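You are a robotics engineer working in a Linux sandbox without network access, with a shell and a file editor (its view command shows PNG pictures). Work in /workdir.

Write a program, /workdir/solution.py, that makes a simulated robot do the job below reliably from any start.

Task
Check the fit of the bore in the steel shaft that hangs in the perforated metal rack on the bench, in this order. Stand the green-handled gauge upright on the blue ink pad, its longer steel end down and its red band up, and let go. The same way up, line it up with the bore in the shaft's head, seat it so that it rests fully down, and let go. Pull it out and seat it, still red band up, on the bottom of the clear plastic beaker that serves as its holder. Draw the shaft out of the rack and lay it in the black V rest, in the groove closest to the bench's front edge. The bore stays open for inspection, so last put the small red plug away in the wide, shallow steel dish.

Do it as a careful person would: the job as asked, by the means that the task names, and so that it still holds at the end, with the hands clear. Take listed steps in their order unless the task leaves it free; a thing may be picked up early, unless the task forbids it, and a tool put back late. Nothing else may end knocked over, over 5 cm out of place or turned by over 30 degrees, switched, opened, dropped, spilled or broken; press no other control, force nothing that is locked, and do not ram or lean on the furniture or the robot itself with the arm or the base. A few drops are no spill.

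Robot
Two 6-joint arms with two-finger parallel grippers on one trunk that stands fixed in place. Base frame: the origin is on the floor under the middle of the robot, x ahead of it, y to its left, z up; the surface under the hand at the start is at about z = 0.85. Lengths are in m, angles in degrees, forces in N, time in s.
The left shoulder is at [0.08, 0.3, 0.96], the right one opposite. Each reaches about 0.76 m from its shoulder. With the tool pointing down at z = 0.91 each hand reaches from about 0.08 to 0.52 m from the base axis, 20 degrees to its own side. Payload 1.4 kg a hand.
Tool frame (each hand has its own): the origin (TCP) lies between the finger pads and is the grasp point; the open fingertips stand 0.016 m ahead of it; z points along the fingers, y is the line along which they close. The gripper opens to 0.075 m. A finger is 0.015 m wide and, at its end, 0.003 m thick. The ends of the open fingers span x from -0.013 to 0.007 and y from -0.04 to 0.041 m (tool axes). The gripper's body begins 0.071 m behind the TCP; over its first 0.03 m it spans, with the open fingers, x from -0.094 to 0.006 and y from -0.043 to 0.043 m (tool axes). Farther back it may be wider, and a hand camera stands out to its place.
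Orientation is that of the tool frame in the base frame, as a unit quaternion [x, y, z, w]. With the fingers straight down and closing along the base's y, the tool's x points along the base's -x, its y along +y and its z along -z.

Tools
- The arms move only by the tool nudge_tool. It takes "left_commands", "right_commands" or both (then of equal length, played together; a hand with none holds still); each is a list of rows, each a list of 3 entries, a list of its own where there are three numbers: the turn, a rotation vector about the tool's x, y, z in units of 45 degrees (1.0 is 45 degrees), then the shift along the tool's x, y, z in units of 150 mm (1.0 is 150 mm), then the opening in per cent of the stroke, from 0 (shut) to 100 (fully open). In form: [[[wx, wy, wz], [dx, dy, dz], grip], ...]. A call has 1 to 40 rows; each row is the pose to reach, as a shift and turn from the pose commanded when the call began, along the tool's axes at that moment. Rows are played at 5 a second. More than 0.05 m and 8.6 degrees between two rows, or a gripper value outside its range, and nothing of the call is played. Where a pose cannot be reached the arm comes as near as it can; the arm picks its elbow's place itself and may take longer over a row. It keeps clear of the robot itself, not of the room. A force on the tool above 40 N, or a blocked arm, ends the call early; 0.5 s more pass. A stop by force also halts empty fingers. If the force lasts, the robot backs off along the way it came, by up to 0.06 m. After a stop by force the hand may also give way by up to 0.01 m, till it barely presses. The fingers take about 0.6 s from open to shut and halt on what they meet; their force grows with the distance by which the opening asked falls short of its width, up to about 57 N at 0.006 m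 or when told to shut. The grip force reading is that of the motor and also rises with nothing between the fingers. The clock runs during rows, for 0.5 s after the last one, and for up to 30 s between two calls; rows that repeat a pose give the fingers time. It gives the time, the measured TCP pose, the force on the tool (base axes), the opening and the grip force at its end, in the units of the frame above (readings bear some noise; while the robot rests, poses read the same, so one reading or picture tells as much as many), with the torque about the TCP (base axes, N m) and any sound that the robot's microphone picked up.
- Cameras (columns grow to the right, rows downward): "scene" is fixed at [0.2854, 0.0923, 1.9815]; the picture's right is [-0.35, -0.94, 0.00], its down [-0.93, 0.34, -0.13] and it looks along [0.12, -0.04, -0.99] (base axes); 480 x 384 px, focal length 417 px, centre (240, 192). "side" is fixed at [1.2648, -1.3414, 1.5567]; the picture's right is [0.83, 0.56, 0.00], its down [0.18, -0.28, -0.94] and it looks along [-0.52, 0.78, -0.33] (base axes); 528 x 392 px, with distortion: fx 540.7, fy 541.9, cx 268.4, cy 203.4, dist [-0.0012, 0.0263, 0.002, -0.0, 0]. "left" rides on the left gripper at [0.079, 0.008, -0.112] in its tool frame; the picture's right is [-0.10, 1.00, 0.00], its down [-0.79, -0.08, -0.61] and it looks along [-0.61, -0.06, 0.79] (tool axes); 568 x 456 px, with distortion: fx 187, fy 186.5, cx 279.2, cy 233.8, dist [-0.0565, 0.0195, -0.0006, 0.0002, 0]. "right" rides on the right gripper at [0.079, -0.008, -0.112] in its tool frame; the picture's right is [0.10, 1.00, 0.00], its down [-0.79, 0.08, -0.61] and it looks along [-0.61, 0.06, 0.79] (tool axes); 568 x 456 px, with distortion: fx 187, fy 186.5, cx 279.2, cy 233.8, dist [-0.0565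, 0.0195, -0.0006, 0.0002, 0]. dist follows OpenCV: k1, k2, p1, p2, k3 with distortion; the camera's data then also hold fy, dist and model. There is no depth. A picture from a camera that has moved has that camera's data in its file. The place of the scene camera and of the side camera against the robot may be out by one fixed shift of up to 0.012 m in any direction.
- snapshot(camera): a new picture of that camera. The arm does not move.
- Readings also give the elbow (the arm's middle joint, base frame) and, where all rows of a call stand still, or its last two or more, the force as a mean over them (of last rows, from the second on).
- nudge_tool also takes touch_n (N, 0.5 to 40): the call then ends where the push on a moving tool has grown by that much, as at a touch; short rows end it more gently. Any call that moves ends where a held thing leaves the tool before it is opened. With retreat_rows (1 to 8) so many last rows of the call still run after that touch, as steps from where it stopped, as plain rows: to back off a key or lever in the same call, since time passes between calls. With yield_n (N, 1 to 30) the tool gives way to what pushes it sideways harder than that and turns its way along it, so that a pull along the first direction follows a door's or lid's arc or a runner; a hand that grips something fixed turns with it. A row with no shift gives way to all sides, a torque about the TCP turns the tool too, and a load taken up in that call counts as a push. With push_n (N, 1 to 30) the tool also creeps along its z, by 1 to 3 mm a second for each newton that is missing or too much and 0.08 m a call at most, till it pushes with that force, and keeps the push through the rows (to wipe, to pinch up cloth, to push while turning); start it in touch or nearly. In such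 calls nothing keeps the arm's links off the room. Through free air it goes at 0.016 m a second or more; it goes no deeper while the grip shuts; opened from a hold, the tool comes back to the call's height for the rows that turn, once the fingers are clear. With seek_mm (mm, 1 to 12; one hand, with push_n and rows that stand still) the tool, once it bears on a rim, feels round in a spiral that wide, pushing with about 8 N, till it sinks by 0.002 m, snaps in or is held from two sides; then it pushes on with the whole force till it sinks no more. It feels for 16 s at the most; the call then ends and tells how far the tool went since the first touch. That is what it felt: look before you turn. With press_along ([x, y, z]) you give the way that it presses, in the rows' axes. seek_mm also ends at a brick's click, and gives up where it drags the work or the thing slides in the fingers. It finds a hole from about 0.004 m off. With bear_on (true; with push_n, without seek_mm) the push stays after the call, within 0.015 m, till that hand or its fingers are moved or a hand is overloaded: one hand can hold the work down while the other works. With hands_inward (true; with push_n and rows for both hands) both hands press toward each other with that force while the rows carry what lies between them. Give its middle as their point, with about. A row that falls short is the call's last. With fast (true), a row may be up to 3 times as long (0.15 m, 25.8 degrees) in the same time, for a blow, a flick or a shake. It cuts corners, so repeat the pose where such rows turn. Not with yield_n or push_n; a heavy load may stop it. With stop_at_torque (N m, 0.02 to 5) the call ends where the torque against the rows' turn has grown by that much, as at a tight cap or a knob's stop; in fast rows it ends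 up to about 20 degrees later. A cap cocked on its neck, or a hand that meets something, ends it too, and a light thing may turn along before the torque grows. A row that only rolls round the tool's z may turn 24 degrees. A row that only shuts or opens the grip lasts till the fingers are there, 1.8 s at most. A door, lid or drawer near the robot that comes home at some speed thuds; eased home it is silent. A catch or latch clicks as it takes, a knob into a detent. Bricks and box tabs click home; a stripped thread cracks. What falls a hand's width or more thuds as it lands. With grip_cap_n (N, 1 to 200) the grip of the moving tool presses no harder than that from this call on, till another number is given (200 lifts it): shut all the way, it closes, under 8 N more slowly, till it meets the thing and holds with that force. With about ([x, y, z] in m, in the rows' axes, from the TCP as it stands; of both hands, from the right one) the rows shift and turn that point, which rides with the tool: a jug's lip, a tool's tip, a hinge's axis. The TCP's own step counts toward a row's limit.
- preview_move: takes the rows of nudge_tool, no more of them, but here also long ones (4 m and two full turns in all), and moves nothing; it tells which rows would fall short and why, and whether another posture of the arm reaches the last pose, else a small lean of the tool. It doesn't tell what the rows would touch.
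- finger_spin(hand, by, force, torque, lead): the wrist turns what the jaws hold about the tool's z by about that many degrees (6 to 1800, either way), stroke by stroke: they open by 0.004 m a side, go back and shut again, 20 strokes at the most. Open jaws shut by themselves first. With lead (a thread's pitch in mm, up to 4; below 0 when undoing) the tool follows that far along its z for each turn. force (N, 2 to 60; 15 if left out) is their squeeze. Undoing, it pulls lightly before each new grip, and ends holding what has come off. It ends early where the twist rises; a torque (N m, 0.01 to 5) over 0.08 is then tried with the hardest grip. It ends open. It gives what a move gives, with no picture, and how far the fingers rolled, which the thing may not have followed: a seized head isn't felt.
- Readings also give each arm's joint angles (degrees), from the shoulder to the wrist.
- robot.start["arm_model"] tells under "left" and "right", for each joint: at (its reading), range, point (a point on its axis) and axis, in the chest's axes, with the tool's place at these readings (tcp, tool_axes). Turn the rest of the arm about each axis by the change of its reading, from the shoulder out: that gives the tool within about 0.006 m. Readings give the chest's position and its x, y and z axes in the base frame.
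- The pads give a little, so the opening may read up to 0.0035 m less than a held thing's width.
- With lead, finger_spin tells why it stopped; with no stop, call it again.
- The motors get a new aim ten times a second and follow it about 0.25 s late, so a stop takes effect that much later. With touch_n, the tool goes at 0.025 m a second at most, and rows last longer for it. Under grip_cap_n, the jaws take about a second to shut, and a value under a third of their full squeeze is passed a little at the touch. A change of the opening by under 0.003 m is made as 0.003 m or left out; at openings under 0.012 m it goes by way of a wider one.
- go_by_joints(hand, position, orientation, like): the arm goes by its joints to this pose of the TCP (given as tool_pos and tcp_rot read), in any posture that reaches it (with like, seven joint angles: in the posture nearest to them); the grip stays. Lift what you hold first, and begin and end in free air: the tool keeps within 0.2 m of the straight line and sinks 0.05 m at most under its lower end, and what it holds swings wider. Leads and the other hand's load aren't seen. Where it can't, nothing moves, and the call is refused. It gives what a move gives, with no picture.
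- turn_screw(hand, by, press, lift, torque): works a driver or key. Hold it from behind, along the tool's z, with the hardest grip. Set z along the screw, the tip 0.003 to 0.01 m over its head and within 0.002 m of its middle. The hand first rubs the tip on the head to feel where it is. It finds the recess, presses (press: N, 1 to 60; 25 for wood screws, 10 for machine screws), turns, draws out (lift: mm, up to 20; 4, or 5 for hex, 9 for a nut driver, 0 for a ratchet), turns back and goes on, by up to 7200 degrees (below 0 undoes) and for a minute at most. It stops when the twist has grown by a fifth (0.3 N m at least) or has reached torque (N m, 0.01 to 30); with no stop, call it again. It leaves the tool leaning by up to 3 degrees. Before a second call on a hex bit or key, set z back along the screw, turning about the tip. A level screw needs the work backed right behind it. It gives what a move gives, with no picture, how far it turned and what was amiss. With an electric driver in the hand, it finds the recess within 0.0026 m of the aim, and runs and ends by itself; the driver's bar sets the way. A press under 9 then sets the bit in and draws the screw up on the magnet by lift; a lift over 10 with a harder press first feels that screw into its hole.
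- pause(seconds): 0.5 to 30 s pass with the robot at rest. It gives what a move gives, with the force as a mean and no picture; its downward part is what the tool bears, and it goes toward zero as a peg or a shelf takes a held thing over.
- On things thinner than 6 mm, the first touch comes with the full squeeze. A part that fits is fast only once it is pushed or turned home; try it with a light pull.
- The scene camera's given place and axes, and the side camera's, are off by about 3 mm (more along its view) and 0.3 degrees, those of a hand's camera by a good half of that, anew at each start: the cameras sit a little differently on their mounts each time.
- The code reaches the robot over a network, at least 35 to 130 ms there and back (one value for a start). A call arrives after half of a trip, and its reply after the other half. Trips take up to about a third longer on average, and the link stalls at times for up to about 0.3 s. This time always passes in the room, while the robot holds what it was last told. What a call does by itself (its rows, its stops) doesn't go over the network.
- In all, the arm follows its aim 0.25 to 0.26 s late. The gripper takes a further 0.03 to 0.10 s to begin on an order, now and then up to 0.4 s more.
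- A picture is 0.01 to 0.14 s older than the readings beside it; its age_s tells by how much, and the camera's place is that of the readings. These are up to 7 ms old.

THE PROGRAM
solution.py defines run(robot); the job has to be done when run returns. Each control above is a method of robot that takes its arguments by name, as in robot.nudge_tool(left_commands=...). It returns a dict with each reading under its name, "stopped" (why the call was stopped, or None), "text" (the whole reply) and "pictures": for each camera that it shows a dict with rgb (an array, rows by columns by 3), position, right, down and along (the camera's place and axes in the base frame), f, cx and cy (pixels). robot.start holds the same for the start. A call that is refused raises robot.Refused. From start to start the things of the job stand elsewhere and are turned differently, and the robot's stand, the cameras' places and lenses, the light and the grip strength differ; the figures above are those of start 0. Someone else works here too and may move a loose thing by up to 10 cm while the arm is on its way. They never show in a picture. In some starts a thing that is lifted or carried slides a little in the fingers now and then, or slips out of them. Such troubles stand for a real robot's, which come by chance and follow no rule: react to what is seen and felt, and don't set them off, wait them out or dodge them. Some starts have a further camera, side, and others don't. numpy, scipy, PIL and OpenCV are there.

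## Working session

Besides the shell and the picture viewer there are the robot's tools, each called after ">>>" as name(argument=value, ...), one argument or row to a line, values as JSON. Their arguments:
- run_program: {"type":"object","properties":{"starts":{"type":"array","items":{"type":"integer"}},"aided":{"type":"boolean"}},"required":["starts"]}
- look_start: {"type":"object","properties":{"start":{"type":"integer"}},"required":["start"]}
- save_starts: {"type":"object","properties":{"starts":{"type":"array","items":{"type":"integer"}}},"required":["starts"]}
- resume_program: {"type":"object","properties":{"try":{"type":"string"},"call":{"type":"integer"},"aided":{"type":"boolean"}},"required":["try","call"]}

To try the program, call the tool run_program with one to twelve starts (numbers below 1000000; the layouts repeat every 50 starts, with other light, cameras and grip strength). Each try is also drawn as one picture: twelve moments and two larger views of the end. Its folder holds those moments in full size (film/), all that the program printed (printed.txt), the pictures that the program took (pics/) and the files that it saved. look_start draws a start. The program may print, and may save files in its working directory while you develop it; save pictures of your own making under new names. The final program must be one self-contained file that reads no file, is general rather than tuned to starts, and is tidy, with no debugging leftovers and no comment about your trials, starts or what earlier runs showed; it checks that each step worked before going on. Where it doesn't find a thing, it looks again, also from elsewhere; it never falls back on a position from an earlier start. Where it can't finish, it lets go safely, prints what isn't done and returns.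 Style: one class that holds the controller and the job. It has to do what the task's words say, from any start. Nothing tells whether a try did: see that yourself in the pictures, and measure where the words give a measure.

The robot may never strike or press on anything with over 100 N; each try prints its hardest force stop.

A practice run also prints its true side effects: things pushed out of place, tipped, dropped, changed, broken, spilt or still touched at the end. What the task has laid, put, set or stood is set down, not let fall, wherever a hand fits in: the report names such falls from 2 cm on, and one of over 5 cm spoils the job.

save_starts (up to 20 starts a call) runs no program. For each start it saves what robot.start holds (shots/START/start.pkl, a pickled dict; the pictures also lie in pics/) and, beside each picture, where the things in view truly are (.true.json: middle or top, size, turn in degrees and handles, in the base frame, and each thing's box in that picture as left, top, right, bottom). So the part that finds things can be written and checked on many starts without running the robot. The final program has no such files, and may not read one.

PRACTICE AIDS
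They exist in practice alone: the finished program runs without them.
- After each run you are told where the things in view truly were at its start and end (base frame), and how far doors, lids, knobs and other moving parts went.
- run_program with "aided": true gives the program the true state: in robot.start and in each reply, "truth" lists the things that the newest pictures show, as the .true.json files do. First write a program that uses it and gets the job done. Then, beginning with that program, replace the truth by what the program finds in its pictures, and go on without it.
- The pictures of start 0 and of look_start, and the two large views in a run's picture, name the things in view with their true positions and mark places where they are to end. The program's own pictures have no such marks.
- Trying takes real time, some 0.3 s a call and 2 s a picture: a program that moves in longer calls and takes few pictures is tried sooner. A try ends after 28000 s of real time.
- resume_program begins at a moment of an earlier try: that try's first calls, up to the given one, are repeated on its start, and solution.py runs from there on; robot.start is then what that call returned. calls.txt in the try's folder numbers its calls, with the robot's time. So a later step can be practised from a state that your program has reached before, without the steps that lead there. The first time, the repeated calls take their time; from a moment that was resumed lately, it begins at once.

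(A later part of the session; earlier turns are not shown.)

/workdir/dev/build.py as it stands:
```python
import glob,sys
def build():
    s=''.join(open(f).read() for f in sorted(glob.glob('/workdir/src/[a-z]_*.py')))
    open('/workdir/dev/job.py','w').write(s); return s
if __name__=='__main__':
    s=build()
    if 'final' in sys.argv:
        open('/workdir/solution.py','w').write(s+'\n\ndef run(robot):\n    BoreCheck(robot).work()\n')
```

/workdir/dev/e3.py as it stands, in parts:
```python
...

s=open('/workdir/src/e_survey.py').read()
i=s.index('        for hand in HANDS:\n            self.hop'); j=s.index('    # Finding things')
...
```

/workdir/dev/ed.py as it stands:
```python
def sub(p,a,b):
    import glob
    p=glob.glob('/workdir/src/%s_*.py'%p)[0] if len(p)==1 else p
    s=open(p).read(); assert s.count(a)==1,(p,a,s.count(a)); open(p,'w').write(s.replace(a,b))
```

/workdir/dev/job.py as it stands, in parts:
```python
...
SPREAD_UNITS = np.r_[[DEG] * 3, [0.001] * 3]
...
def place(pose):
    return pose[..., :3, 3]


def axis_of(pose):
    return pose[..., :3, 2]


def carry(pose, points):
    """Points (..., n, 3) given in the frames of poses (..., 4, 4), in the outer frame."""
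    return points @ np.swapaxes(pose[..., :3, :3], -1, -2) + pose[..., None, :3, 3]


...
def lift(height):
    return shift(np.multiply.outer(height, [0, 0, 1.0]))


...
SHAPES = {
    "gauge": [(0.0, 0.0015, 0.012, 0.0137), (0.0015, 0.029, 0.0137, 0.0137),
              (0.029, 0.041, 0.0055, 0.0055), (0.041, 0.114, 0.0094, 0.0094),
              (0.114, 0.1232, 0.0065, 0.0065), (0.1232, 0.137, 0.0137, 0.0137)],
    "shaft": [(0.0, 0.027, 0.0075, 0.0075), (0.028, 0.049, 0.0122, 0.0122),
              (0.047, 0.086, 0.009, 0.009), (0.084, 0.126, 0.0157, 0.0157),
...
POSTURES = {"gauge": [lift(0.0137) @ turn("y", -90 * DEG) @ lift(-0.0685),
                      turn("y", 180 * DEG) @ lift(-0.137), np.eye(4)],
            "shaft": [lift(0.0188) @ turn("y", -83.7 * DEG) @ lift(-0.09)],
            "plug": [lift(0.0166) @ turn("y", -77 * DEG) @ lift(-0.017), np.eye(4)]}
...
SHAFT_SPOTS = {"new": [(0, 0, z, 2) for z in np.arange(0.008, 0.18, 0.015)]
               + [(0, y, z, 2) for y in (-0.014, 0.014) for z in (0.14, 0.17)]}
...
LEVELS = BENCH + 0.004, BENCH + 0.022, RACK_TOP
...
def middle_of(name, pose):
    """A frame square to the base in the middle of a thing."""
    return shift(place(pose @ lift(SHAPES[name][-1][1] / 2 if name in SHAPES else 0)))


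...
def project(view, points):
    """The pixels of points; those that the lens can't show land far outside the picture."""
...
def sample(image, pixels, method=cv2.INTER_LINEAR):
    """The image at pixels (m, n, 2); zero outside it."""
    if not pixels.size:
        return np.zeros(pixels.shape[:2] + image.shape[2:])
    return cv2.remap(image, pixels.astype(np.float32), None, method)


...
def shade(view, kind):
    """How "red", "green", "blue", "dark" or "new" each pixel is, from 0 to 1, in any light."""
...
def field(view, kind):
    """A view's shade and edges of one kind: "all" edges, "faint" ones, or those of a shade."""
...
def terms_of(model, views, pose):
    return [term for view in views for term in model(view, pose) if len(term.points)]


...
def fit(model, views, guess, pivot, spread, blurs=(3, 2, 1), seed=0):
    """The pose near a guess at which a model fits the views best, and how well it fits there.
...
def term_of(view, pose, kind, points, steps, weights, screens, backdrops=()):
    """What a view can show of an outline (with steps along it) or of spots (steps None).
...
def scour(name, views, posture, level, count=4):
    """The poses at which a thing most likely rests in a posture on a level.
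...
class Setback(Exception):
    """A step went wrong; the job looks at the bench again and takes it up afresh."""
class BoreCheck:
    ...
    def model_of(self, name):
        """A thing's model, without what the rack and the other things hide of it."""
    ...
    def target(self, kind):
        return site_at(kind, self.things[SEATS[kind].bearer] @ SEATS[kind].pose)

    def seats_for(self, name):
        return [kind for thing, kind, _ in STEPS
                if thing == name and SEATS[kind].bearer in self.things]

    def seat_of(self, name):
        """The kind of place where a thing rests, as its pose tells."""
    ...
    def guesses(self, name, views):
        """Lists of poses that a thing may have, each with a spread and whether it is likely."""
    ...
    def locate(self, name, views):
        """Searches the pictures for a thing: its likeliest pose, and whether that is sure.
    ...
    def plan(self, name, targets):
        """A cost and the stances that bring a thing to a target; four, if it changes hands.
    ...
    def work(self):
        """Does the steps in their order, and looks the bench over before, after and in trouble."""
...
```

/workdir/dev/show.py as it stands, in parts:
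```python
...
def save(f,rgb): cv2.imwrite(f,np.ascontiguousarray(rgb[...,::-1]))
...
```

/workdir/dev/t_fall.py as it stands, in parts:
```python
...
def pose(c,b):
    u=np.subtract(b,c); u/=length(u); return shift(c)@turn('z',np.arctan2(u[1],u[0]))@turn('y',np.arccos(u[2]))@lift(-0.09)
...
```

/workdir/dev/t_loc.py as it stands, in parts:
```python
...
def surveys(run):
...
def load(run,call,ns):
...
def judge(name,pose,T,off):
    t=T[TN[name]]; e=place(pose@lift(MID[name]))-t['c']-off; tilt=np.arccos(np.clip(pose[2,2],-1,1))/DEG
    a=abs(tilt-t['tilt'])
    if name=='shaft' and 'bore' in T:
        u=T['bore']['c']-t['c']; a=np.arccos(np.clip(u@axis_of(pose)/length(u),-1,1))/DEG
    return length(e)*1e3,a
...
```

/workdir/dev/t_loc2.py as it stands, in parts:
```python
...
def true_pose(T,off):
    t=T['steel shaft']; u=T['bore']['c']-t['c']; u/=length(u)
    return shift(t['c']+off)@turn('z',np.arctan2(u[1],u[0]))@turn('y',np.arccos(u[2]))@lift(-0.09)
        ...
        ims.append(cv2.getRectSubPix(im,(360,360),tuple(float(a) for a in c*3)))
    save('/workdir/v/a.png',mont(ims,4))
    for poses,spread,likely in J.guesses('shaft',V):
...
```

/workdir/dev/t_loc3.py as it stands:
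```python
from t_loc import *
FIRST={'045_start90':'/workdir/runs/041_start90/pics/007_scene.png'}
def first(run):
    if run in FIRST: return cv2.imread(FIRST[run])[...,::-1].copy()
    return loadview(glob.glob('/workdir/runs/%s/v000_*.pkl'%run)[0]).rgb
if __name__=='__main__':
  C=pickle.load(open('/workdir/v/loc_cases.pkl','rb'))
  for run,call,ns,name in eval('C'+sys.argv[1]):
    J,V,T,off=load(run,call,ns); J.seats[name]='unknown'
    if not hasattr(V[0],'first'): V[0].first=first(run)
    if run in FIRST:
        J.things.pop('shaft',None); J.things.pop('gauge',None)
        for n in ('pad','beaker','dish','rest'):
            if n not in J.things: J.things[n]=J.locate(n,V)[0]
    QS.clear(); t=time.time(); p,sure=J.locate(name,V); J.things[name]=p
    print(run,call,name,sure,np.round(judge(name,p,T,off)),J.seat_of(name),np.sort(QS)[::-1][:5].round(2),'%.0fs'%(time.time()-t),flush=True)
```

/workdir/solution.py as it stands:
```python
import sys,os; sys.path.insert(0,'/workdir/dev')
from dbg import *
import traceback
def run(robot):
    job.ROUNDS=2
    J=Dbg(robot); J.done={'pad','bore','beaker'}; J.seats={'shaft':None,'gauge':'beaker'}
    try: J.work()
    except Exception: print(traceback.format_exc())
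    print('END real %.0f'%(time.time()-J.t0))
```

```bash
cd /workdir/dev; export OMP_NUM_THREADS=1; python t_loc3.py '[-12:-1]' 2>&1 | cut -c1-150; sed -n 1,200p dbg.py; sed -n 318,330p ../runs/041_start90/calls.txt | cut -c1-140
```

```text
036_start22 36 gauge True [1. 0.] bench [0.47 0.47 0.47 0.46 0.36] 26s
037_start15 37 gauge True [0. 0.] bench [0.47 0.47 0.47 0.47 0.47] 26s
037_start25 47 gauge False [1. 1.] bench [0.49 0.48 0.48 0.48 0.48] 26s
040_start28 42 gauge True [1. 0.] bench [0.48 0.48 0.48 0.48 0.38] 22s
040_start29 33 gauge True [1. 0.] bench [0.48 0.48 0.48 0.48 0.44] 24s
040_start36 33 gauge True [1. 0.] bench [0.47 0.47 0.47 0.37 0.36] 24s
040_start39 44 gauge True [1. 0.] bench [0.46 0.46 0.46 0.46 0.46] 22s
042_start97 38 gauge True [1. 0.] bench [0.46 0.46 0.46 0.46 0.45] 27s
045_start90 6 gauge True [2. 1.] beaker [0.43 0.16 0.16 0.15 0.14] 20s
045_start90 6 shaft False [3. 1.] bench [0.31 0.31 0.31 0.19 0.17] 16s
045_start90 49 gauge False [2. 0.] beaker [0.47 0.46 0.45 0.34 0.27] 20s
import sys,time,pickle
sys.path.insert(0,'/workdir/dev')
import job
from job import *
from cam import truth
np.set_printoptions(precision=4,suppress=True,linewidth=200)
def mm(v): return (np.asarray(v)*1e3).round(1)
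def dg(v): return (np.asarray(v)/DEG).round(2)
class Dbg(BoreCheck):
    def __init__(s,robot,log=True):
        if log: sys.stdout=open('log.txt','w',buffering=1)
        s.n=0; s.T={}; s.t0=time.time(); s.ncall=0; s.data=[]; s.verbose=True
        if 'truth' in robot.start: s.T.update(truth(robot.start['truth']))
        super().__init__(robot)
    def call(s,control,commands,**k):
        t=time.time(); s.ncall+=1
        try: o=super().call(control,commands,**k)
        except (Setback,s.robot.Refused) as e:
            if not isinstance(e,Setback): s.ncall-=1
            print('   #%d !!'%s.ncall,control,e); raise
        if o.get('truth'): s.T.update(truth(o['truth']))
        if s.verbose:
            s.data.append((s.ncall,control,{h:(solve_joints(inverse(a.foot)@a.command),s.read_joints(h),s.readings[h+'_ft_force'],s.readings[h+'_ft_torque'],a.aim,a.weight,a.load and a.load.name,place(a.centre)) for h,a in s.arms.items()}))
            if s.ncall%10==0: pickle.dump(s.data,open('data.pkl','wb'))
        if control!='snapshot' and s.verbose:
            for h in HANDS:
                if h+'_commands' in k or k.get('hand')==h:
                    a=s.arms[h]; q=s.read_joints(h)
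                    print('   #%d t%.1f %s n%d'%(s.ncall,o['time'],h[0],len(k.get(h+'_commands',[]))),'at',mm(place(s.tool(h))),'miss',mm(place(links(q)[-1])-place(links(a.aim)[-1])),'dq',dg(q-a.aim).round(1),'gap %.1f w%.1f'%(1e3*s.gap(h),a.weight),s.held(h))
        return o
    def held(s,h):
        l=s.arms[h].load; t=l and s.T.get(TN[l.name])
        return '' if not t else 'T%s/%s'%(mm(t['c']+s.bore0).astype(int),t.get('tilt'))
    def mark(s,what,args):
        d={k:v for k,v in vars(s).items() if k not in('robot','readings','data','troubles')}
        pickle.dump((d,what,args),open('s%03d_%s.pkl'%(s.ncall,what),'wb'))
    def restore(s,run,n,what):
        import glob
        d,what,args=pickle.load(open(glob.glob('/workdir/runs/%s/s%03d_%s.pkl'%(run,n,what))[0],'rb')); vars(s).update(d); return args
    def look(s,camera):
        v=super().look(camera); s.keep(v); return v
    def keep(s,v):
        v.n=s.n; d=dict(vars(v)); d['fields']={}; d['T']=dict(s.T); d['holes']=s.holes; d['things']=pickle.loads(pickle.dumps(s.things)); d['read']={k:x for k,x in s.readings.items() if k not in('pictures','truth','text')}
        d['tools']={h:s.tool(h) for h in HANDS}; d['loads']={h:s.arms[h].load for h in HANDS}
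        pickle.dump(d,open('v%03d_%s.pkl'%(s.n,v.camera),'wb')); print('   #%d look'%s.ncall,s.n,v.camera); s.n+=1
    def sight(s,v):
        p0=v.pose; ok=super().sight(v); e=s.arms[v.camera].error
        d=untwist(inverse(p0)@v.pose); r=untwist(inverse(s.camera_pose(v,e))@v.pose)
        print('   sight',ok,'change',dg(d[:3]),mm(d[3:]),'resid',dg(r[:3]),mm(r[3:]),'err',dg(e[:6]),mm(e[6:9]),dg(e[9:12]),mm(e[12:]))
        if ok:
            f='v%03d_%s.pkl'%(v.n,v.camera); x=pickle.load(open(f,'rb')); x['pose0']=x['pose']; x['pose']=v.pose; pickle.dump(x,open(f,'wb'))
        return ok
    def rel(s,name):
        t=s.T.get(TN[name]); 
        if t is None or 'bore0' not in vars(s): return ''
        p=s.things[name]; c=place(p@lift(MID.get(name,0))); e=c-t['c']-s.bore0
        if name in('pad','beaker','dish','rest'): e[2]=0
        return 'err %s tilt %.1f true %s'%(mm(e),np.arccos(np.clip(p[2,2],-1,1))/DEG,t.get('tilt'))
    def track(s,name,views,spread,pivot=None,least=0):
        p0=s.things[name]; ok=super().track(name,views,spread,pivot,least)
        if least and not ok: print('   no better %.2f'%LAST[1]); return ok
        d=untwist(inverse(p0)@s.things[name]); p=s.things[name]
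        print(' track',name,[v.n for v in views],bool(ok),'q %.2f'%LAST[1],'moved',mm(place(p)-place(p0)),dg(d[:2]),s.rel(name))
        pickle.dump((name,[v.n for v in views],p0,LAST[0],dict(s.things)),open('t%03d_%s.pkl'%(views[-1].n,name),'wb')); return ok
    def locate(s,name,views):
        if 'bore0' not in vars(s) and 'bore' in s.T: s.bore0=np.r_[(s.holes[2]-s.T['bore']['c'])[:2],0]
        t=time.time(); QS.clear(); p,ok=super().locate(name,views); old=dict(s.things)
        if p is not None: s.things[name]=p; print(' locate',name,ok,mm(place(p)).round(),s.rel(name),s.seat_of(name),'q',np.sort(QS)[::-1][:4].round(2),'n',len(QS),'%.0fs'%(time.time()-t))
        s.things=old; return p,ok
    def plan(s,name,target):
        t=time.time(); c,P=super().plan(name,target); print('PLAN',name,target[0].kind if target else '-','c%.1f'%c,' | '.join(desc(s,x) for x in P if x) if P else None,'%.1fs'%(time.time()-t)); return c,P
for m in ['bring','grasp','take','hand_over','line_up','set_down','draw_out','look_closer','recover','survey','make_room']:
    def wrap(m):
        def f(s,*a,**k):
            if m in('bring','take','hand_over','line_up','set_down','recover'): s.mark(m,a)
            print('  >',m,*[x for x in a if isinstance(x,(str,dict))]); return getattr(BoreCheck,m)(s,*a,**k)
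        return f
    setattr(Dbg,m,wrap(m))
TN={'gauge':'green plug gauge','plug':'red bore plug','pad':'ink pad_top','beaker':'plastic beaker','dish':'steel parts dish','rest':'black V rest front groove_top','shaft':'steel shaft'}
MID={'gauge':0.0685,'shaft':0.09,'plug':0.017}
QS=[]; LAST=[None,0]; _fit=job.fit
def _lfit(*a,**k):
    r=_fit(*a,**k); LAST[:]=r; QS.append(r[1]); return r
job.fit=_lfit
def desc(J,st):
    p=st.site.path[0]@st.hold; q=J.joints_for(st.hand,p); pitch=np.arcsin(-p[2,2])
    return '%s:%s g%3.0f l%4.0f p%3.0f q5%4.0f q6%4.0f'%(st.hand[0],st.site.kind,1e3*st.hold[2,3],st.lean/DEG,pitch/DEG,q[4]/DEG,q[5]/DEG)
def loadview(f): return Record(**pickle.load(open(f,'rb')))
318 544.8 s go_by_joints
319 545.6 s go_by_joints
320 547.0 s go_by_joints
321 547.8 s go_by_joints
322 548.6 s go_by_joints
323 550.1 s nudge_tool
324 552.1 s nudge_tool
325 556.1 s nudge_tool
326 556.2 s snapshot
327 559.9 s nudge_tool
328 560.7 s nudge_tool
329 560.8 s snapshot
330 565.6 s nudge_tool
```

```bash
cd /workdir/dev; cat > drive_shaft.py <<'E'
import sys,os; sys.path.insert(0,'/workdir/dev')
from dbg import *
import traceback
FIRST='/workdir/runs/041_start90/pics/007_scene.png'
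class D(Dbg):
    def fix_frame(s):
        super().fix_frame(); s.first_picture=cv2.imread(FIRST)[...,::-1].copy()
def run(robot):
    job.ROUNDS=3
    J=D(robot); J.done={'pad','bore','beaker'}; J.seats={'shaft':'unknown','gauge':'beaker'}
    try: J.work()
    except Exception: print(traceback.format_exc())
    print('END real %.0f'%(time.time()-J.t0))
E
cp drive_shaft.py ../solution.py; grep -n "first_picture" ../src/*.py; ls ../runs/041_start97/pics | head -12
```

```text
../src/d_motion.py:15:        self.holes = self.edge = self.first_picture = self.beaker_home = None
../src/d_motion.py:309:            view.pose, view.first = self.scene_fix @ view.pose, self.first_picture
../src/e_survey.py:19:        self.edge, self.first_picture = holes[0, 0] - BENCH_FRONT, view.rgb
000_left.json
000_left.png
000_right.json
000_right.png
000_scene.json
000_scene.png
000_side.json
000_side.png
007_scene.json
007_scene.png
008_scene.json
008_scene.png
```

>>> resume_program(
  try="041_start90",
  call=326,
  aided=true,
)

```text
start 90: the program ran to its end; ended at 1000 s after 127 calls; force stops 0; side effects: bench shaft was dropped, not set down; picture: runs/046_start90/film.png
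truly, at the start (base frame, m): green plug gauge middle [0.497, -0.02, 0.863], turned -90.0 degrees; ink pad top [0.461, -0.307, 0.864], turned 87.0 degrees; shaft bore at A4 top [0.7, 0.032, 0.999], turned -90.0 degrees; beaker top [0.57, -0.188, 0.854], turned 164.0 degrees; steel shaft middle [0.7, 0.032, 0.948], turned -16.0 degrees; black V rest front groove top [0.66, -0.3, 0.868], turned -90.0 degrees; red bore plug middle [0.47, 0.048, 0.867], turned -8.0 degrees; steel parts dish middle [0.572, 0.313, 0.871], turned -51.0 degrees; ink pad middle [0.425, -0.305, 0.858], turned 87.0 degrees; plastic beaker middle [0.57, -0.188, 0.893], turned 164.0 degrees; right bench drawer middle [0.533, -0.429, 0.74], slid to 0.0 (shut 0.0, open 0.34); left bench drawer middle [0.533, 0.47, 0.74], slid to 0.0 (shut 0.0, open 0.34); leak tester start button middle [0.66, 0.528, 0.886], slid to -0.0 (shut 0.0, open 0.004); leak tester power switch middle [0.657, 0.577, 0.879], turned to 0.0 degrees (shut 0.0, open 90.0)
truly, at the end (base frame, m): green plug gauge middle [0.531, -0.165, 0.923], turned -140.0 degrees; ink pad top [0.461, -0.307, 0.864], turned 87.0 degrees; shaft bore at A4 top [0.675, -0.303, 0.885], turned -1.0 degrees; beaker top [0.544, -0.172, 0.854], turned 175.0 degrees; steel shaft middle [0.659, -0.256, 0.895], turned -150.0 degrees; black V rest front groove top [0.66, -0.3, 0.868], turned -90.0 degrees; red bore plug middle [0.47, 0.048, 0.867], turned -8.0 degrees; steel parts dish middle [0.572, 0.313, 0.871], turned -51.0 degrees; ink pad middle [0.425, -0.305, 0.858], turned 87.0 degrees
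truly, parts that move: right bench drawer slides from 0 (shut) to 340 (open) mm: 0 at the start, 0 to 0 on the way, 0 at the end; left bench drawer slides from 0 (shut) to 340 (open) mm: 0 at the start, 0 to 0 on the way, 0 at the end; leak tester start button slides from 0 (shut) to 4 (open) mm: -0 at the start, -0 to -0 on the way, -0 at the end; leak tester power switch turns from 0 (shut) to 90 (open) degrees: 0 at the start, 0 to 0 on the way, 0 at the end; clamp wedge bolt slides from 0 (shut) to 72 (open) mm: 0 at the start, 0 to 0 on the way, 0 at the end; red sealing clamp turns from 0 (shut) to 100 (open) degrees: 100 at the start, 100 to 100 on the way, 100 at the end
```

```bash
cd /workdir/dev; cat lg; grep -v "^   #\|^   sight" ../runs/046_start90/log.txt | cut -c1-200 | head -80
```

```text
#!/bin/bash
# lg RUN 'from-regex' [n] : moves thinned
sed -n "/$2/,\$p" /workdir/runs/$1/log.txt | grep -v "^  File\|^    [a-z~^]\|^   #[0-9]* look\|^ *[~^]*$" | sed 's/  */ /g; s/\[ /[/g; s/ \]/]/g; s/ dq \[[^]]*\]//' | cut -c1-170 | head -${3:-80}
  > recover
  > survey
 locate pad True [ 463. -314.  850.] err [ -25.6 -336.5    0. ] tilt 0.0 true None bench q [0.65 0.65 0.31 0.28] n 4 2s
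 locate beaker True [ 548. -177.  850.] err [ -23.8 -334.7    0. ] tilt 0.0 true 0 bench q [0.39 0.21 0.13 0.11] n 4 3s
 locate dish False [577. 305. 850.] err [ -22.6 -337.1    0. ] tilt 0.0 true 0 bench q [0.39 0.38 0.18 0.18] n 4 3s
 locate rest False [ 665. -306.  850.] err [ -22.9 -335.6    0. ] tilt 0.0 true None bench q [0.39 0.33 0.3  0.26] n 4 2s
 locate shaft False [ 640. -110.  850.] err [ -47.  -272.8  -35.2] tilt 83.6 true 101 bench q [0.26 0.25 0.24 0.22] n 15 15s
 locate gauge False [ 550. -189.  858.] err [ -18.9 -329.4   -1.7] tilt 22.0 true 20 beaker q [0.22 0.18 0.16 0.15] n 33 19s
 locate plug True [473.  43. 850.] err [ -24.6 -334.3    0. ] tilt 0.0 true 0 bench q [0.73 0.72 0.72 0.72] n 4 2s
  > look_closer dish
 track dish [9] True q 0.44 moved [-4.1  1.9  0. ] [ 0. -0.] err [ -26.6 -335.2    0. ] tilt 0.0 true 0
  > look_closer rest
 track rest [10] True q 0.59 moved [-2.3  1.1  0. ] [-0. -0.] err [ -25.3 -334.5    0. ] tilt 0.0 true None
  > look_closer shaft
 track shaft [11] True q 0.24 moved [5.4 3.3 0. ] [-1.51  0.02] err [ -43.9 -269.5  -35.1] tilt 83.6 true 101
  > look_closer gauge
 track gauge [12] False q 0.30 moved [0. 0. 0.] [-0. -0.] err [ -18.9 -329.4   -1.7] tilt 22.0 true 20
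 track gauge [13] False q 0.12 moved [0. 0. 0.] [-0. -0.] err [ -18.9 -329.4   -1.7] tilt 22.0 true 20
  > bring shaft rest
PLAN shaft rest cinf None 0.9s
PLAN shaft bench cinf None 8.1s
PLAN shaft bench cinf None 9.6s
Setback: no grip serves to move the shaft.
  > recover
  > survey
 locate pad True [ 463. -314.  850.] err [ -25.3 -336.3    0. ] tilt 0.0 true None bench q [0.65] n 1 0s
 locate beaker True [ 548. -178.  850.] err [ -23.5 -335.2    0. ] tilt 0.0 true 0 bench q [0.41] n 1 0s
 locate dish True [576. 309. 850.] err [ -23.7 -333.5    0. ] tilt 0.0 true 0 bench q [0.41] n 1 1s
 locate rest False [ 662. -307.  850.] err [ -25.1 -335.9    0. ] tilt 0.0 true None bench q [0.39 0.37 0.37 0.27] n 5 2s
 locate shaft True [ 651. -100.  850.] err [ -40.  -262.9  -34.7] tilt 83.6 true 101 bench q [0.25] n 1 1s
 locate gauge False [ 561. -176.  860.] err [ -23.  -333.     0.6] tilt 22.9 true 20 beaker q [0.37 0.36 0.35 0.24] n 35 24s
 locate plug True [473.  42. 850.] err [ -24.9 -334.9    0. ] tilt 0.0 true 0 bench q [0.73] n 1 1s
  > look_closer rest
 track rest [23] True q 0.62 moved [-1.   0.1  0. ] [0. 0.] err [ -26.2 -334.4    0. ] tilt 0.0 true None
  > look_closer gauge
 track gauge [24] False q 0.09 moved [0. 0. 0.] [-0. -0.] err [ -18.9 -329.4   -1.7] tilt 22.0 true 20
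 track gauge [25] False q 0.13 moved [0. 0. 0.] [-0. -0.] err [ -18.9 -329.4   -1.7] tilt 22.0 true 20
  > look_closer gauge
 track gauge [26] True q 0.30 moved [ 1.1  2.3 -0. ] [ 0. -0.] err [ -21.9 -330.7    0.6] tilt 22.9 true 20
  > bring shaft rest
PLAN shaft rest cinf None 0.8s
PLAN shaft bench cinf None 7.7s
PLAN shaft bench cinf None 7.3s
Setback: no grip serves to move the shaft.
  > recover
  > survey
 locate pad True [ 463. -314.  850.] err [ -25.1 -336.7    0. ] tilt 0.0 true None bench q [0.59] n 1 0s
 locate beaker True [ 548. -177.  850.] err [ -23.9 -334.     0. ] tilt 0.0 true 0 bench q [0.44] n 1 0s
 locate dish True [578. 307. 850.] err [ -21.7 -335.6    0. ] tilt 0.0 true 0 bench q [0.4] n 1 0s
 locate rest True [ 660. -306.  850.] err [ -27.8 -335.2    0. ] tilt 0.0 true None bench q [0.39] n 1 0s
 locate shaft False [ 646. -306.  850.] err [ -76.1 -299.5  -25.3] tilt 77.1 true 101 bench q [0.2  0.19 0.18 0.18] n 17 21s
 locate gauge True [ 562. -176.  860.] err [ -22.4 -332.2    0.6] tilt 22.9 true 20 beaker q [0.43] n 1 1s
 locate plug True [472.  43. 850.] err [ -25.  -334.7   -0. ] tilt 0.0 true 0 bench q [0.76] n 1 0s
  > look_closer shaft
 track shaft [35] True q 0.36 moved [10.8 13.8  0.1] [-3.68  0.06] err [ -35.  -248.6  -34.7] tilt 83.6 true 101
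  > bring shaft rest
PLAN shaft rest cinf None 0.8s
PLAN shaft bench cinf None 7.6s
PLAN shaft bench cinf None 7.9s
Setback: no grip serves to move the shaft.
  > recover
Not done: lay the shaft in the V rest's front groove.
Not done: put the plug in the dish.
END real 1055
```

View /workdir/runs/046_start90/film.png

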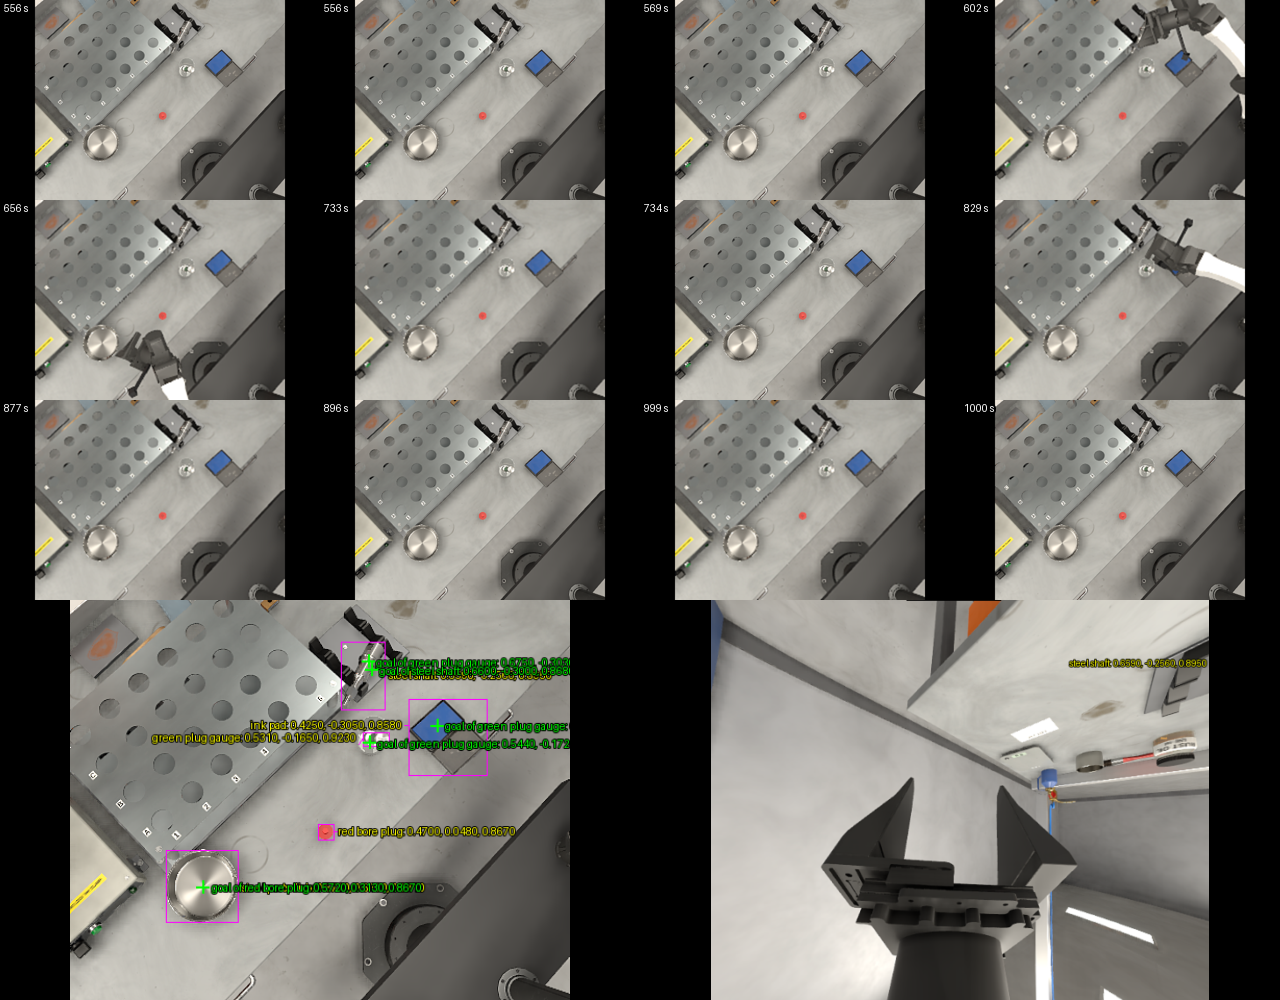

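```bash
cd /workdir/dev; export OMP_NUM_THREADS=1; cat > t_loc5.py <<'E'
from t_loc3 import *
from t_loc2 import true_pose
FIRST['046_start90']=FIRST['045_start90']
def newness(view,pose):
    pts=np.array(SHAFT_SPOTS['new'])[:,:3]
    return sample(field(view,'new').layers[0],project(view,carry(pose[None],pts)))[0,:,2].mean()
for run in ('046_start90',):
  for call,ns in surveys(run)[:3:2]:
    J,V,T,off=load(run,call,ns); J.seats['shaft']='unknown'; V[0].first=first(run)
    J.things.pop('shaft',None); J.things.pop('gauge',None)
    for n in ('pad','beaker','dish','rest'):
        if n not in J.things: J.things[n]=J.locate(n,V)[0]
    model=J.model_of('shaft'); P=true_pose(T,off)
    p,q=fit(model,V,P,middle_of('shaft',P),np.multiply((3,3,3,3,3,3),SPREAD_UNITS)); print('true %.2f'%q,np.round(judge('shaft',p,T,off)),'new %.2f'%newness(V[0],p))
    for poses,spread,likely in J.guesses('shaft',V):
        for g in poses:
            p,q=fit(model,V,g,middle_of('shaft',g),np.multiply(spread,SPREAD_UNITS)); print(mm(place(g@lift(.09))).round(),axis_of(g).round(1),'%.2f'%q,np.round(judge('shaft',p,T,off)),'new %.2f'%newness(V[0],p))
    save('/workdir/v/a.png',(np.dstack([shade(V[0],'new')]*3)*255).astype(np.uint8).repeat(2,0).repeat(2,1))
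E
python t_loc5.py
```

```text
true 0.31 [2. 1.] new 0.86
[702. 106. 948.] [0. 0. 1.] 0.11 [373. 101.] new 0.03
[786. 106. 948.] [0. 0. 1.] 0.14 [392. 101.] new 0.03
[ 665. -302.  888.] [-0. -1. -0.] 0.17 [35. 21.] new 0.57
[520. -10. 873.] [-1.   0.   0.1] 0.02 [289. 123.] new 0.62
[500. -10. 873.] [-1.   0.   0.1] 0.01 [302. 118.] new 0.70
[ 650. -230.  873.] [ 0.2 -1.   0.1] 0.17 [47. 17.] new 0.66
[520. -10. 891.] [-1.   0.   0.1] 0.01 [292. 111.] new 0.78
[470. -20. 891.] [ 1.  -0.   0.1] 0.01 [306.  71.] new 0.76
[500. -10. 891.] [-1.   0.   0.1] 0.01 [301. 107.] new 0.80
[ 620. -220. 1009.] [-0.2  1.   0.1] 0.08 [140. 173.] new 0.70
[ 500.   10. 1009.] [-1.   0.   0.1] 0.09 [342. 116.] new 0.70
[ 620. -210. 1009.] [ 0.2 -1.   0.1] 0.09 [128.  16.] new 0.61
true 0.31 [1. 1.] new 0.82
[786.  26. 948.] [0. 0. 1.] 0.14 [318. 101.] new 0.03
[786. 106. 948.] [0. 0. 1.] 0.15 [392. 101.] new 0.02
[ 661. -301.  888.] [-0. -1.  0.] 0.17 [36. 21.] new 0.51
[520. -10. 873.] [-1.   0.   0.1] 0.04 [294. 128.] new 0.55
[ 610. -230.  873.] [-0.8  0.6  0.1] 0.17 [ 65. 175.] new 0.43
[ 650. -230.  873.] [ 0.2 -1.   0.1] 0.16 [44. 18.] new 0.59
[520. -10. 891.] [-1.   0.   0.1] 0.03 [293. 125.] new 0.56
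[470. -20. 891.] [ 1.  -0.   0.1] 0.02 [307.  81.] new 0.73
[500. -10. 891.] [-1.   0.   0.1] 0.03 [295. 123.] new 0.76
[ 500.   10. 1009.] [-1.   0.   0.1] 0.03 [342. 112.] new 0.70
[ 620. -220. 1009.] [-0.2  1.   0.1] 0.04 [125. 171.] new 0.80
[ 580. -180. 1009.] [-0.8  0.6  0.1] 0.09 [167. 143.] new 0.68
```

```bash
cd /workdir/dev; export OMP_NUM_THREADS=1; cat > t_loc6.py <<'E'
from t_loc3 import *
from t_loc2 import true_pose
FIRST['046_start90']=FIRST['045_start90']
W=float(sys.argv[1])
for run,k in (('046_start90',0),('046_start90',2),('045_start90',0),('045_start90',1)):
    call,ns=surveys(run)[k]
    J,V,T,off=load(run,call,ns); J.seats['shaft']='unknown'; V[0].first=first(run)
    J.things.pop('shaft',None); J.things.pop('gauge',None)
    for n in ('pad','beaker','dish','rest'):
        if n not in J.things: J.things[n]=J.locate(n,V)[0]
    m0=J.model_of('shaft'); P=true_pose(T,off)
    pts=np.array(SHAFT_SPOTS['new'])[:,:3]
    def model(view,pose):
        return m0(view,pose)+([term_of(view,pose,'new',pts,None,W,[])] if view.camera=='scene' and abs(pose[2,2])<0.5 else [])
    print(run,k,'weight',sum(t.weights.sum() for t in terms_of(m0,V,P)).round())
    p,q=fit(model,V,P,middle_of('shaft',P),np.multiply((3,3,3,3,3,3),SPREAD_UNITS)); print('true %.2f'%q,np.round(judge('shaft',p,T,off)))
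    R=[]
    for poses,spread,likely in J.guesses('shaft',V):
        for g in poses:
            R.append(fit(model,V,g,middle_of('shaft',g),np.multiply(spread,SPREAD_UNITS)))
    R.sort(key=lambda r:-r[1]); print([('%.2f'%q,*np.round(judge('shaft',p,T,off)).astype(int).tolist()) for p,q in R[:5]])
    for p,q in R[:2]:
        out=[]
        for s in range(4):
            p2,q2=fit(model,V,p,p@lift(0.09),np.multiply((6,6,0,5,5,12),SPREAD_UNITS),seed=s+1)
            if q2>q: p,q=p2,q2
            out.append(('%.2f'%q,*np.round(judge('shaft',p,T,off)).astype(int).tolist()))
        print('   ',out,flush=True)
E
python t_loc6.py 12
```

```text
046_start90 0 weight 505.0
true 0.44 [2. 1.]
[('0.32', 41, 18), ('0.28', 35, 21), ('0.25', 296, 109), ('0.25', 292, 109), ('0.24', 125, 11)]
    [('0.32', 40, 17), ('0.33', 42, 18), ('0.33', 42, 18), ('0.33', 40, 19)]
    [('0.37', 10, 14), ('0.40', 5, 9), ('0.42', 7, 7), ('0.42', 7, 7)]
046_start90 2 weight 536.0
true 0.43 [1. 1.]
[('0.29', 40, 17), ('0.27', 37, 21), ('0.25', 64, 174), ('0.22', 291, 113), ('0.20', 167, 143)]
    [('0.29', 41, 22), ('0.29', 41, 22), ('0.29', 41, 22), ('0.29', 41, 22)]
    [('0.37', 3, 13), ('0.41', 1, 1), ('0.42', 1, 1), ('0.42', 1, 1)]
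045_start90 0 weight 499.0
true 0.44 [3. 1.]
[('0.34', 22, 20), ('0.29', 35, 21), ('0.25', 123, 12), ('0.25', 298, 112), ('0.24', 293, 109)]
    [('0.35', 14, 13), ('0.41', 10, 6), ('0.42', 5, 3), ('0.44', 2, 1)]
    [('0.39', 11, 14), ('0.41', 9, 8), ('0.43', 8, 6), ('0.43', 8, 6)]
045_start90 1 weight 635.0
true 0.39 [2. 1.]
[('0.33', 20, 4), ('0.27', 31, 20), ('0.22', 290, 113), ('0.18', 295, 122), ('0.18', 306, 71)]
    [('0.39', 2, 1), ('0.39', 2, 1), ('0.39', 2, 1), ('0.39', 2, 1)]
    [('0.36', 10, 13), ('0.39', 2, 1), ('0.39', 2, 1), ('0.39', 2, 1)]
```

```bash
cd /workdir/dev; export OMP_NUM_THREADS=1; cat > e1.py <<'E'
from ed import sub
sub('e','''        For a thing that has been lost or missed, every guess is tried.  One that lies may be
        propped up, so it is fitted again a few times, each from where the last fit has left it.
        """''','''        For a thing that has been lost or missed, every guess is tried.
        """''')
sub('e','''        for seed in range(4) if best and not sure and abs(found[2, 2]) < 0.5 else ():
            pose, quality = fit(model, views, found, found @ lift(SHAPES[name][-1][1] / 2),
                                np.multiply((6, 6, 0, 5, 5, 12), SPREAD_UNITS), seed=1 + seed)
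            if quality > best:
                best, found = quality, pose
''','')
sub('e','''        for level, posture in itertools.product(LEVELS, POSTURES.get(name, ())):
            yield scour(name, views, posture, level, 3), (7, 7, 8, 6, 6, 7), False
''','''        fallen = [pose for level, posture in itertools.product(LEVELS, POSTURES.get(name, ()))
                  for pose in scour(name, views, posture, level, 3)]
        if name == "shaft":
            fallen += [self.target(kind).path[0] for kind in self.seats_for(name)]
            yield [self.home_in(views, pose) for pose in fallen], (2, 2, 2, 2, 2, 2), False
        else:
            yield fallen, (7, 7, 8, 6, 6, 7), False

    def home_in(self, views, pose):
        """Draws a guess at the fallen shaft onto its outline and onto what is new in the scene."""
        outline, spots, best = self.model_of("shaft"), np.array(SHAFT_SPOTS["new"])[:, :3], 0.0

        def model(view, pose):
            terms = outline(view, pose)
            if view.camera == "scene":
                terms.append(term_of(view, pose, "new", spots, None, 12, []))
            return terms

        for seed in range(5):
            found, quality = fit(model, views, pose, pose @ lift(0.09),
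                                 np.multiply((7, 7, 0, 6, 6, 12), SPREAD_UNITS), seed=seed)
            best, pose = max((best, pose), (quality, found), key=lambda pair: pair[0])
        return pose
''')
sub('g','''        if not stances:
            raise Setback(f"no grip serves to move the {name}")''','''        if not stances:
            self.seats[name] = "unknown"
            raise Setback(f"no grip serves to move the {name}")''')
E
python e1.py; python build.py; cat > t_loc6.py <<'E'
from t_loc3 import *
FIRST['046_start90']=FIRST['045_start90']
for run,k in (('046_start90',0),('046_start90',1),('046_start90',2),('045_start90',0),('045_start90',1)):
    call,ns=surveys(run)[k]
    J,V,T,off=load(run,call,ns); J.seats['shaft']='unknown'; V[0].first=first(run)
    J.things.pop('shaft',None); J.things.pop('gauge',None)
    for n in ('pad','beaker','dish','rest'):
        if n not in J.things: J.things[n]=J.locate(n,V)[0]
    QS.clear(); t=time.time(); p,sure=J.locate('shaft',V); J.things['shaft']=p; J.seats['shaft']=J.seat_of('shaft')
    print(run,k,sure,np.round(judge('shaft',p,T,off)),J.seat_of('shaft'),np.sort(QS[-10:])[::-1][:5].round(2),'%.0fs'%(time.time()-t),flush=True)
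    if 'gauge' not in J.things: J.things['gauge']=J.target('beaker').path[0]
    print('   plan',J.plan('shaft',[J.target('rest')])[0])
E
python t_loc6.py
```

```text
046_start90 0 False [31.  7.] bench [0.21 0.16 0.13 0.11 0.07] 42s
   plan 8.115415355296387
046_start90 1 False [75. 31.] bench [0.3  0.23 0.1  0.07 0.07] 49s
   plan inf
046_start90 2 False [1. 1.] bench [0.31 0.19 0.14 0.1  0.08] 48s
   plan 6.268827407834673
045_start90 0 False [2. 1.] bench [0.31 0.27 0.1  0.08 0.08] 42s
   plan 6.424683546549851
045_start90 1 False [2. 1.] bench [0.28 0.19 0.11 0.08 0.08] 53s
   plan 6.238748742972443
```

```bash
cd /workdir/dev; export OMP_NUM_THREADS=1; cat > e1.py <<'E'
from ed import sub
sub('e','''            yield [self.home_in(views, pose) for pose in fallen], (2, 2, 2, 2, 2, 2), False''','''            yield [self.home_in(views, fallen)], (2, 2, 2, 2, 2, 2), False''')
s=open('/workdir/src/e_survey.py').read()
a=s.index('    def home_in'); b=s.index('    def locate')
s=s[:a]+'''    def home_in(self, views, poses):
        """The fallen shaft's pose, drawn from guesses onto its outline and what is new there."""
        outline, spots = self.model_of("shaft"), np.array(SHAFT_SPOTS["new"])[:, :3]

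        def model(view, pose):
            terms = outline(view, pose)
            if view.camera == "scene":
                terms.append(term_of(view, pose, "new", spots, None, 16, []))
            return terms

        found = [(pose, 0.0) for pose in poses]
        for seed, count in enumerate((len(poses), 4, 3, 3, 3, 2, 2, 2)):
            found = [max((pose, quality), fit(model, views, pose, pose @ lift(0.09), np.multiply(
                (8, 8, 0, 7, 7, 14), SPREAD_UNITS), seed=seed), key=lambda pair: pair[1])
                for pose, quality in found[:count]]
            found.sort(key=lambda pair: -pair[1])
        return found[0][0]

'''+s[b:]
open('/workdir/src/e_survey.py','w').write(s)
E
python e1.py; python build.py; python t_loc6.py
```

```text
046_start90 0 False [9. 8.] bench [0.45 0.45 0.45 0.45 0.37] 26s
   plan 5.240420667169053
046_start90 1 False [8. 6.] bench [0.45 0.45 0.45 0.45 0.44] 29s
   plan 5.309706320494088
046_start90 2 False [5. 5.] bench [0.43 0.43 0.41 0.41 0.31] 28s
   plan 5.45932855991901
045_start90 0 False [6. 6.] bench [0.47 0.47 0.47 0.47 0.46] 26s
   plan 5.951563288811821
045_start90 1 False [6. 6.] bench [0.42 0.42 0.42 0.42 0.4 ] 31s
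   plan 5.490157520361035
```

```bash
cd /workdir/dev; export OMP_NUM_THREADS=1; cat > e1.py <<'E'
from ed import sub
sub('e','(2, 2, 2, 2, 2, 2), False','(5, 5, 5, 4, 4, 4), False')
E
python e1.py; python build.py; sed -i 's/np.sort(QS\[-10:\])\[::-1\]\[:5\].round(2)/np.round(QS[-2:],2)/' t_loc6.py; python t_loc6.py
```

```text
046_start90 0 False [10. 10.] bench [0.36 0.2 ] 25s
   plan 5.373378970839569
046_start90 1 False [5. 4.] bench [0.41 0.24] 29s
   plan 5.371799039415723
046_start90 2 False [4. 4.] bench [0.3  0.25] 27s
   plan 5.461586055961442
045_start90 0 False [1. 1.] bench [0.47 0.31] 26s
   plan 6.176872858387261
045_start90 1 False [3. 2.] bench [0.42 0.26] 31s
   plan 5.785675265579442
```

```bash
cd /workdir/dev; cp drive_shaft.py ../solution.py
```

```text
(no output)
```

>>> resume_program(
  try="041_start90",
  call=326,
  aided=true,
)

```text
start 90: the program ran to its end; ended at 841 s after 134 calls; force stops 0; side effects: none; picture: runs/047_start90/film.png
truly, at the start (base frame, m): green plug gauge middle [0.497, -0.02, 0.863], turned -90.0 degrees; ink pad top [0.461, -0.307, 0.864], turned 87.0 degrees; shaft bore at A4 top [0.7, 0.032, 0.999], turned -90.0 degrees; beaker top [0.57, -0.188, 0.854], turned 164.0 degrees; steel shaft middle [0.7, 0.032, 0.948], turned -16.0 degrees; black V rest front groove top [0.66, -0.3, 0.868], turned -90.0 degrees; red bore plug middle [0.47, 0.048, 0.867], turned -8.0 degrees; steel parts dish middle [0.572, 0.313, 0.871], turned -51.0 degrees; ink pad middle [0.425, -0.305, 0.858], turned 87.0 degrees; plastic beaker middle [0.57, -0.188, 0.893], turned 164.0 degrees; right bench drawer middle [0.533, -0.429, 0.74], slid to 0.0 (shut 0.0, open 0.34); left bench drawer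 middle [0.533, 0.47, 0.74], slid to 0.0 (shut 0.0, open 0.34); leak tester start button middle [0.66, 0.528, 0.886], slid to -0.0 (shut 0.0, open 0.004); leak tester power switch middle [0.657, 0.577, 0.879], turned to 0.0 degrees (shut 0.0, open 90.0)
truly, at the end (base frame, m): green plug gauge middle [0.531, -0.165, 0.923], turned -140.0 degrees; ink pad top [0.461, -0.307, 0.864], turned 87.0 degrees; shaft bore at A4 top [0.66, -0.346, 0.888], turned 1.0 degrees; beaker top [0.544, -0.172, 0.854], turned 175.0 degrees; steel shaft middle [0.66, -0.295, 0.888], turned -180.0 degrees; black V rest front groove top [0.66, -0.3, 0.868], turned -90.0 degrees; red bore plug middle [0.571, 0.312, 0.881], turned 15.0 degrees; steel parts dish middle [0.572, 0.313, 0.871], turned -51.0 degrees; ink pad middle [0.425, -0.305, 0.858], turned 87.0 degrees
truly, parts that move: right bench drawer slides from 0 (shut) to 340 (open) mm: 0 at the start, 0 to 0 on the way, 0 at the end; left bench drawer slides from 0 (shut) to 340 (open) mm: 0 at the start, 0 to 0 on the way, 0 at the end; leak tester start button slides from 0 (shut) to 4 (open) mm: -0 at the start, -0 to -0 on the way, -0 at the end; leak tester power switch turns from 0 (shut) to 90 (open) degrees: 0 at the start, 0 to 0 on the way, 0 at the end; clamp wedge bolt slides from 0 (shut) to 72 (open) mm: 0 at the start, 0 to 0 on the way, 0 at the end; red sealing clamp turns from 0 (shut) to 100 (open) degrees: 100 at the start, 100 to 100 on the way, 100 at the end; laser marker door turns from 0 (shut) to 115 (open) degrees: 0 at the start, 0 to 0 on the way, 0 at the end; laser marker start button slides from 0 (shut) to 4 (open) mm: -0 at the start, -0 to -0 on the way, -0 at the end
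```

```bash
cd /workdir/dev; sed -i 's/041_start90/041_start97/' drive_shaft.py; cp drive_shaft.py ../solution.py; cat ../runs/041_start97/printed.txt | head; sed -n 232,256p ../runs/041_start97/calls.txt | tr '\n' ';'; head -3 ../runs/043_start97/calls.txt; grep -v "^   #\|^   sight" ../runs/047_start90/log.txt | cut -c1-150 | sed -n 3,40p
```

```text
Setback: a move ended early: stopped (right hand): the held thing left the tool; the commanded pose is now the measured one.
Setback: the shaft isn't seen.
Setback: the shaft isn't seen.
Setback: no grip serves to move the shaft.
Setback: no grip serves to move the shaft.
Setback: no grip serves to move the shaft.
Setback: no grip serves to move the shaft.
Setback: no grip serves to move the shaft.
Setback: no grip serves to move the shaft.
Setback: no grip serves to move the shaft.
232 404.2 s go_by_joints;233 405.1 s go_by_joints;234 405.9 s go_by_joints;235 406.7 s go_by_joints;236 407.5 s go_by_joints;237 408.3 s go_by_joints;238 409.1 s go_by_joints;239 409.9 s go_by_joints;240 410.6 s go_by_joints;241 411.4 s go_by_joints;242 412.2 s go_by_joints;243 413.6 s nudge_tool;244 415.8 s nudge_tool;245 420.0 s nudge_tool;246 420.1 s snapshot;247 423.7 s nudge_tool;248 424.5 s nudge_tool;249 424.6 s snapshot;250 429.2 s nudge_tool;251 430.0 s nudge_tool;252 430.1 s snapshot;253 434.9 s nudge_tool;254 435.7 s nudge_tool;255 435.8 s snapshot;256 440.8 s nudge_tool;1 2.0 s nudge_tool
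2 4.8 s nudge_tool
3 7.8 s nudge_tool
 locate pad True [ 463. -314.  850.] err [ -25.6 -336.5    0. ] tilt 0.0 true None bench q [0.65 0.65 0.31 0.28] n 4 2s
 locate beaker True [ 546. -179.  850.] err [ -25.8 -336.7    0. ] tilt 0.0 true 0 bench q [0.38 0.24 0.13 0.  ] n 4 3s
 locate dish True [577. 306. 850.] err [ -22.2 -336.6    0. ] tilt 0.0 true 0 bench q [0.39 0.38 0.18 0.18] n 4 3s
 locate rest True [ 665. -306.  850.] err [ -22.8 -335.7    0. ] tilt 0.0 true None bench q [0.39 0.34 0.3  0.26] n 4 2s
 locate shaft False [ 637. -179.  912.] err [ -29.4 -337.9   -3. ] tilt 102.5 true 101 bench q [0.46 0.45 0.45 0.45] n 33 25s
 locate gauge False [736. 531. 982.] err [180.4 356.7  -9. ] tilt 171.0 true 20 bench q [0.18 0.17 0.16 0.16] n 33 19s
 locate plug True [473.  43. 850.] err [ -24.6 -334.4   -0. ] tilt 0.0 true 0 bench q [0.73 0.73 0.72 0.72] n 4 1s
  > look_closer shaft
 track shaft [9] True q 0.39 moved [-10.2   2.8  -0.3] [0.07 3.36] err [ -34.5 -333.7   -3.3] tilt 102.5 true 101
  > look_closer gauge
 track gauge [10] False q 0.02 moved [0. 0. 0.] [ 0. -0.] err [180.4 356.7  -9. ] tilt 171.0 true 20
  > bring shaft rest
PLAN shaft rest c5.4 r:bench g113 l 180 p 57 q5 -20 q6 -95 | r:rest g113 l 180 p 60 q5  -0 q6 -85 1.1s
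  > take shaft
  > grasp shaft
 track shaft [11] True q 0.38 moved [ 9.9 -1.2  0.6] [0.01 0.29] err [ -24.2 -334.8   -2.7] tilt 102.5 true 101
  > draw_out right
PLAN shaft rest c1.9 r:rest g112 l 180 p 60 q5  -1 q6 -86 0.5s
  > line_up shaft
 track rest [12, 13] True q 0.53 moved [ 0.7  0.2 -0. ] [-0. -0.] err [ -22.2 -335.5    0. ] tilt 0.0 true None
 track shaft [12, 13] True q 0.27 moved [ 0.8  0.3 -5. ] [ 0. -0.] err [ -22.1 -335.8   -1.9] tilt 90.0 true 89
   no better 0.30
  > set_down shaft
 track shaft [14, 15] True q 0.29 moved [-4.3 -0.5  2.2] [ 0. -0.] err [ -26.4 -337.     2.7] tilt 90.0 true 90
  > bring plug dish
PLAN plug dish c1.7 l:bench g 20 l  58 p 58 q5 -10 q6 -25 | l:dish g 20 l  58 p 58 q5   0 q6  -8 2.9s
  > take plug
  > grasp plug
 track plug [16] True q 0.74 moved [ 0.2 -1.9  0.2] [0. 0.] err [ -24.5 -336.3    0.2] tilt 0.0 true 0
  > draw_out left
PLAN plug dish c0.4 l:dish g 21 l  58 p 58 q5  -4 q6 -15 1.2s
  > line_up plug
 track dish [17, 18] True q 0.42 moved [-2.8  1.7 -0. ] [-0. -0.] err [ -25.  -334.9    0. ] tilt 0.0 true 0
 track plug [17, 18] True q 0.65 moved [ 2.1  0.  -0.2] [-0. -0.] err [ -24.7 -332.5   -1. ] tilt 0.1 true 0
   no better 0.63
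  > set_down plug
 track plug [19, 20] True q 0.66 moved [-2.3 -2.3  1.2] [0. 0.] err [ -26.3 -336.2    1.2] tilt 0.0 true 0
  > recover
```

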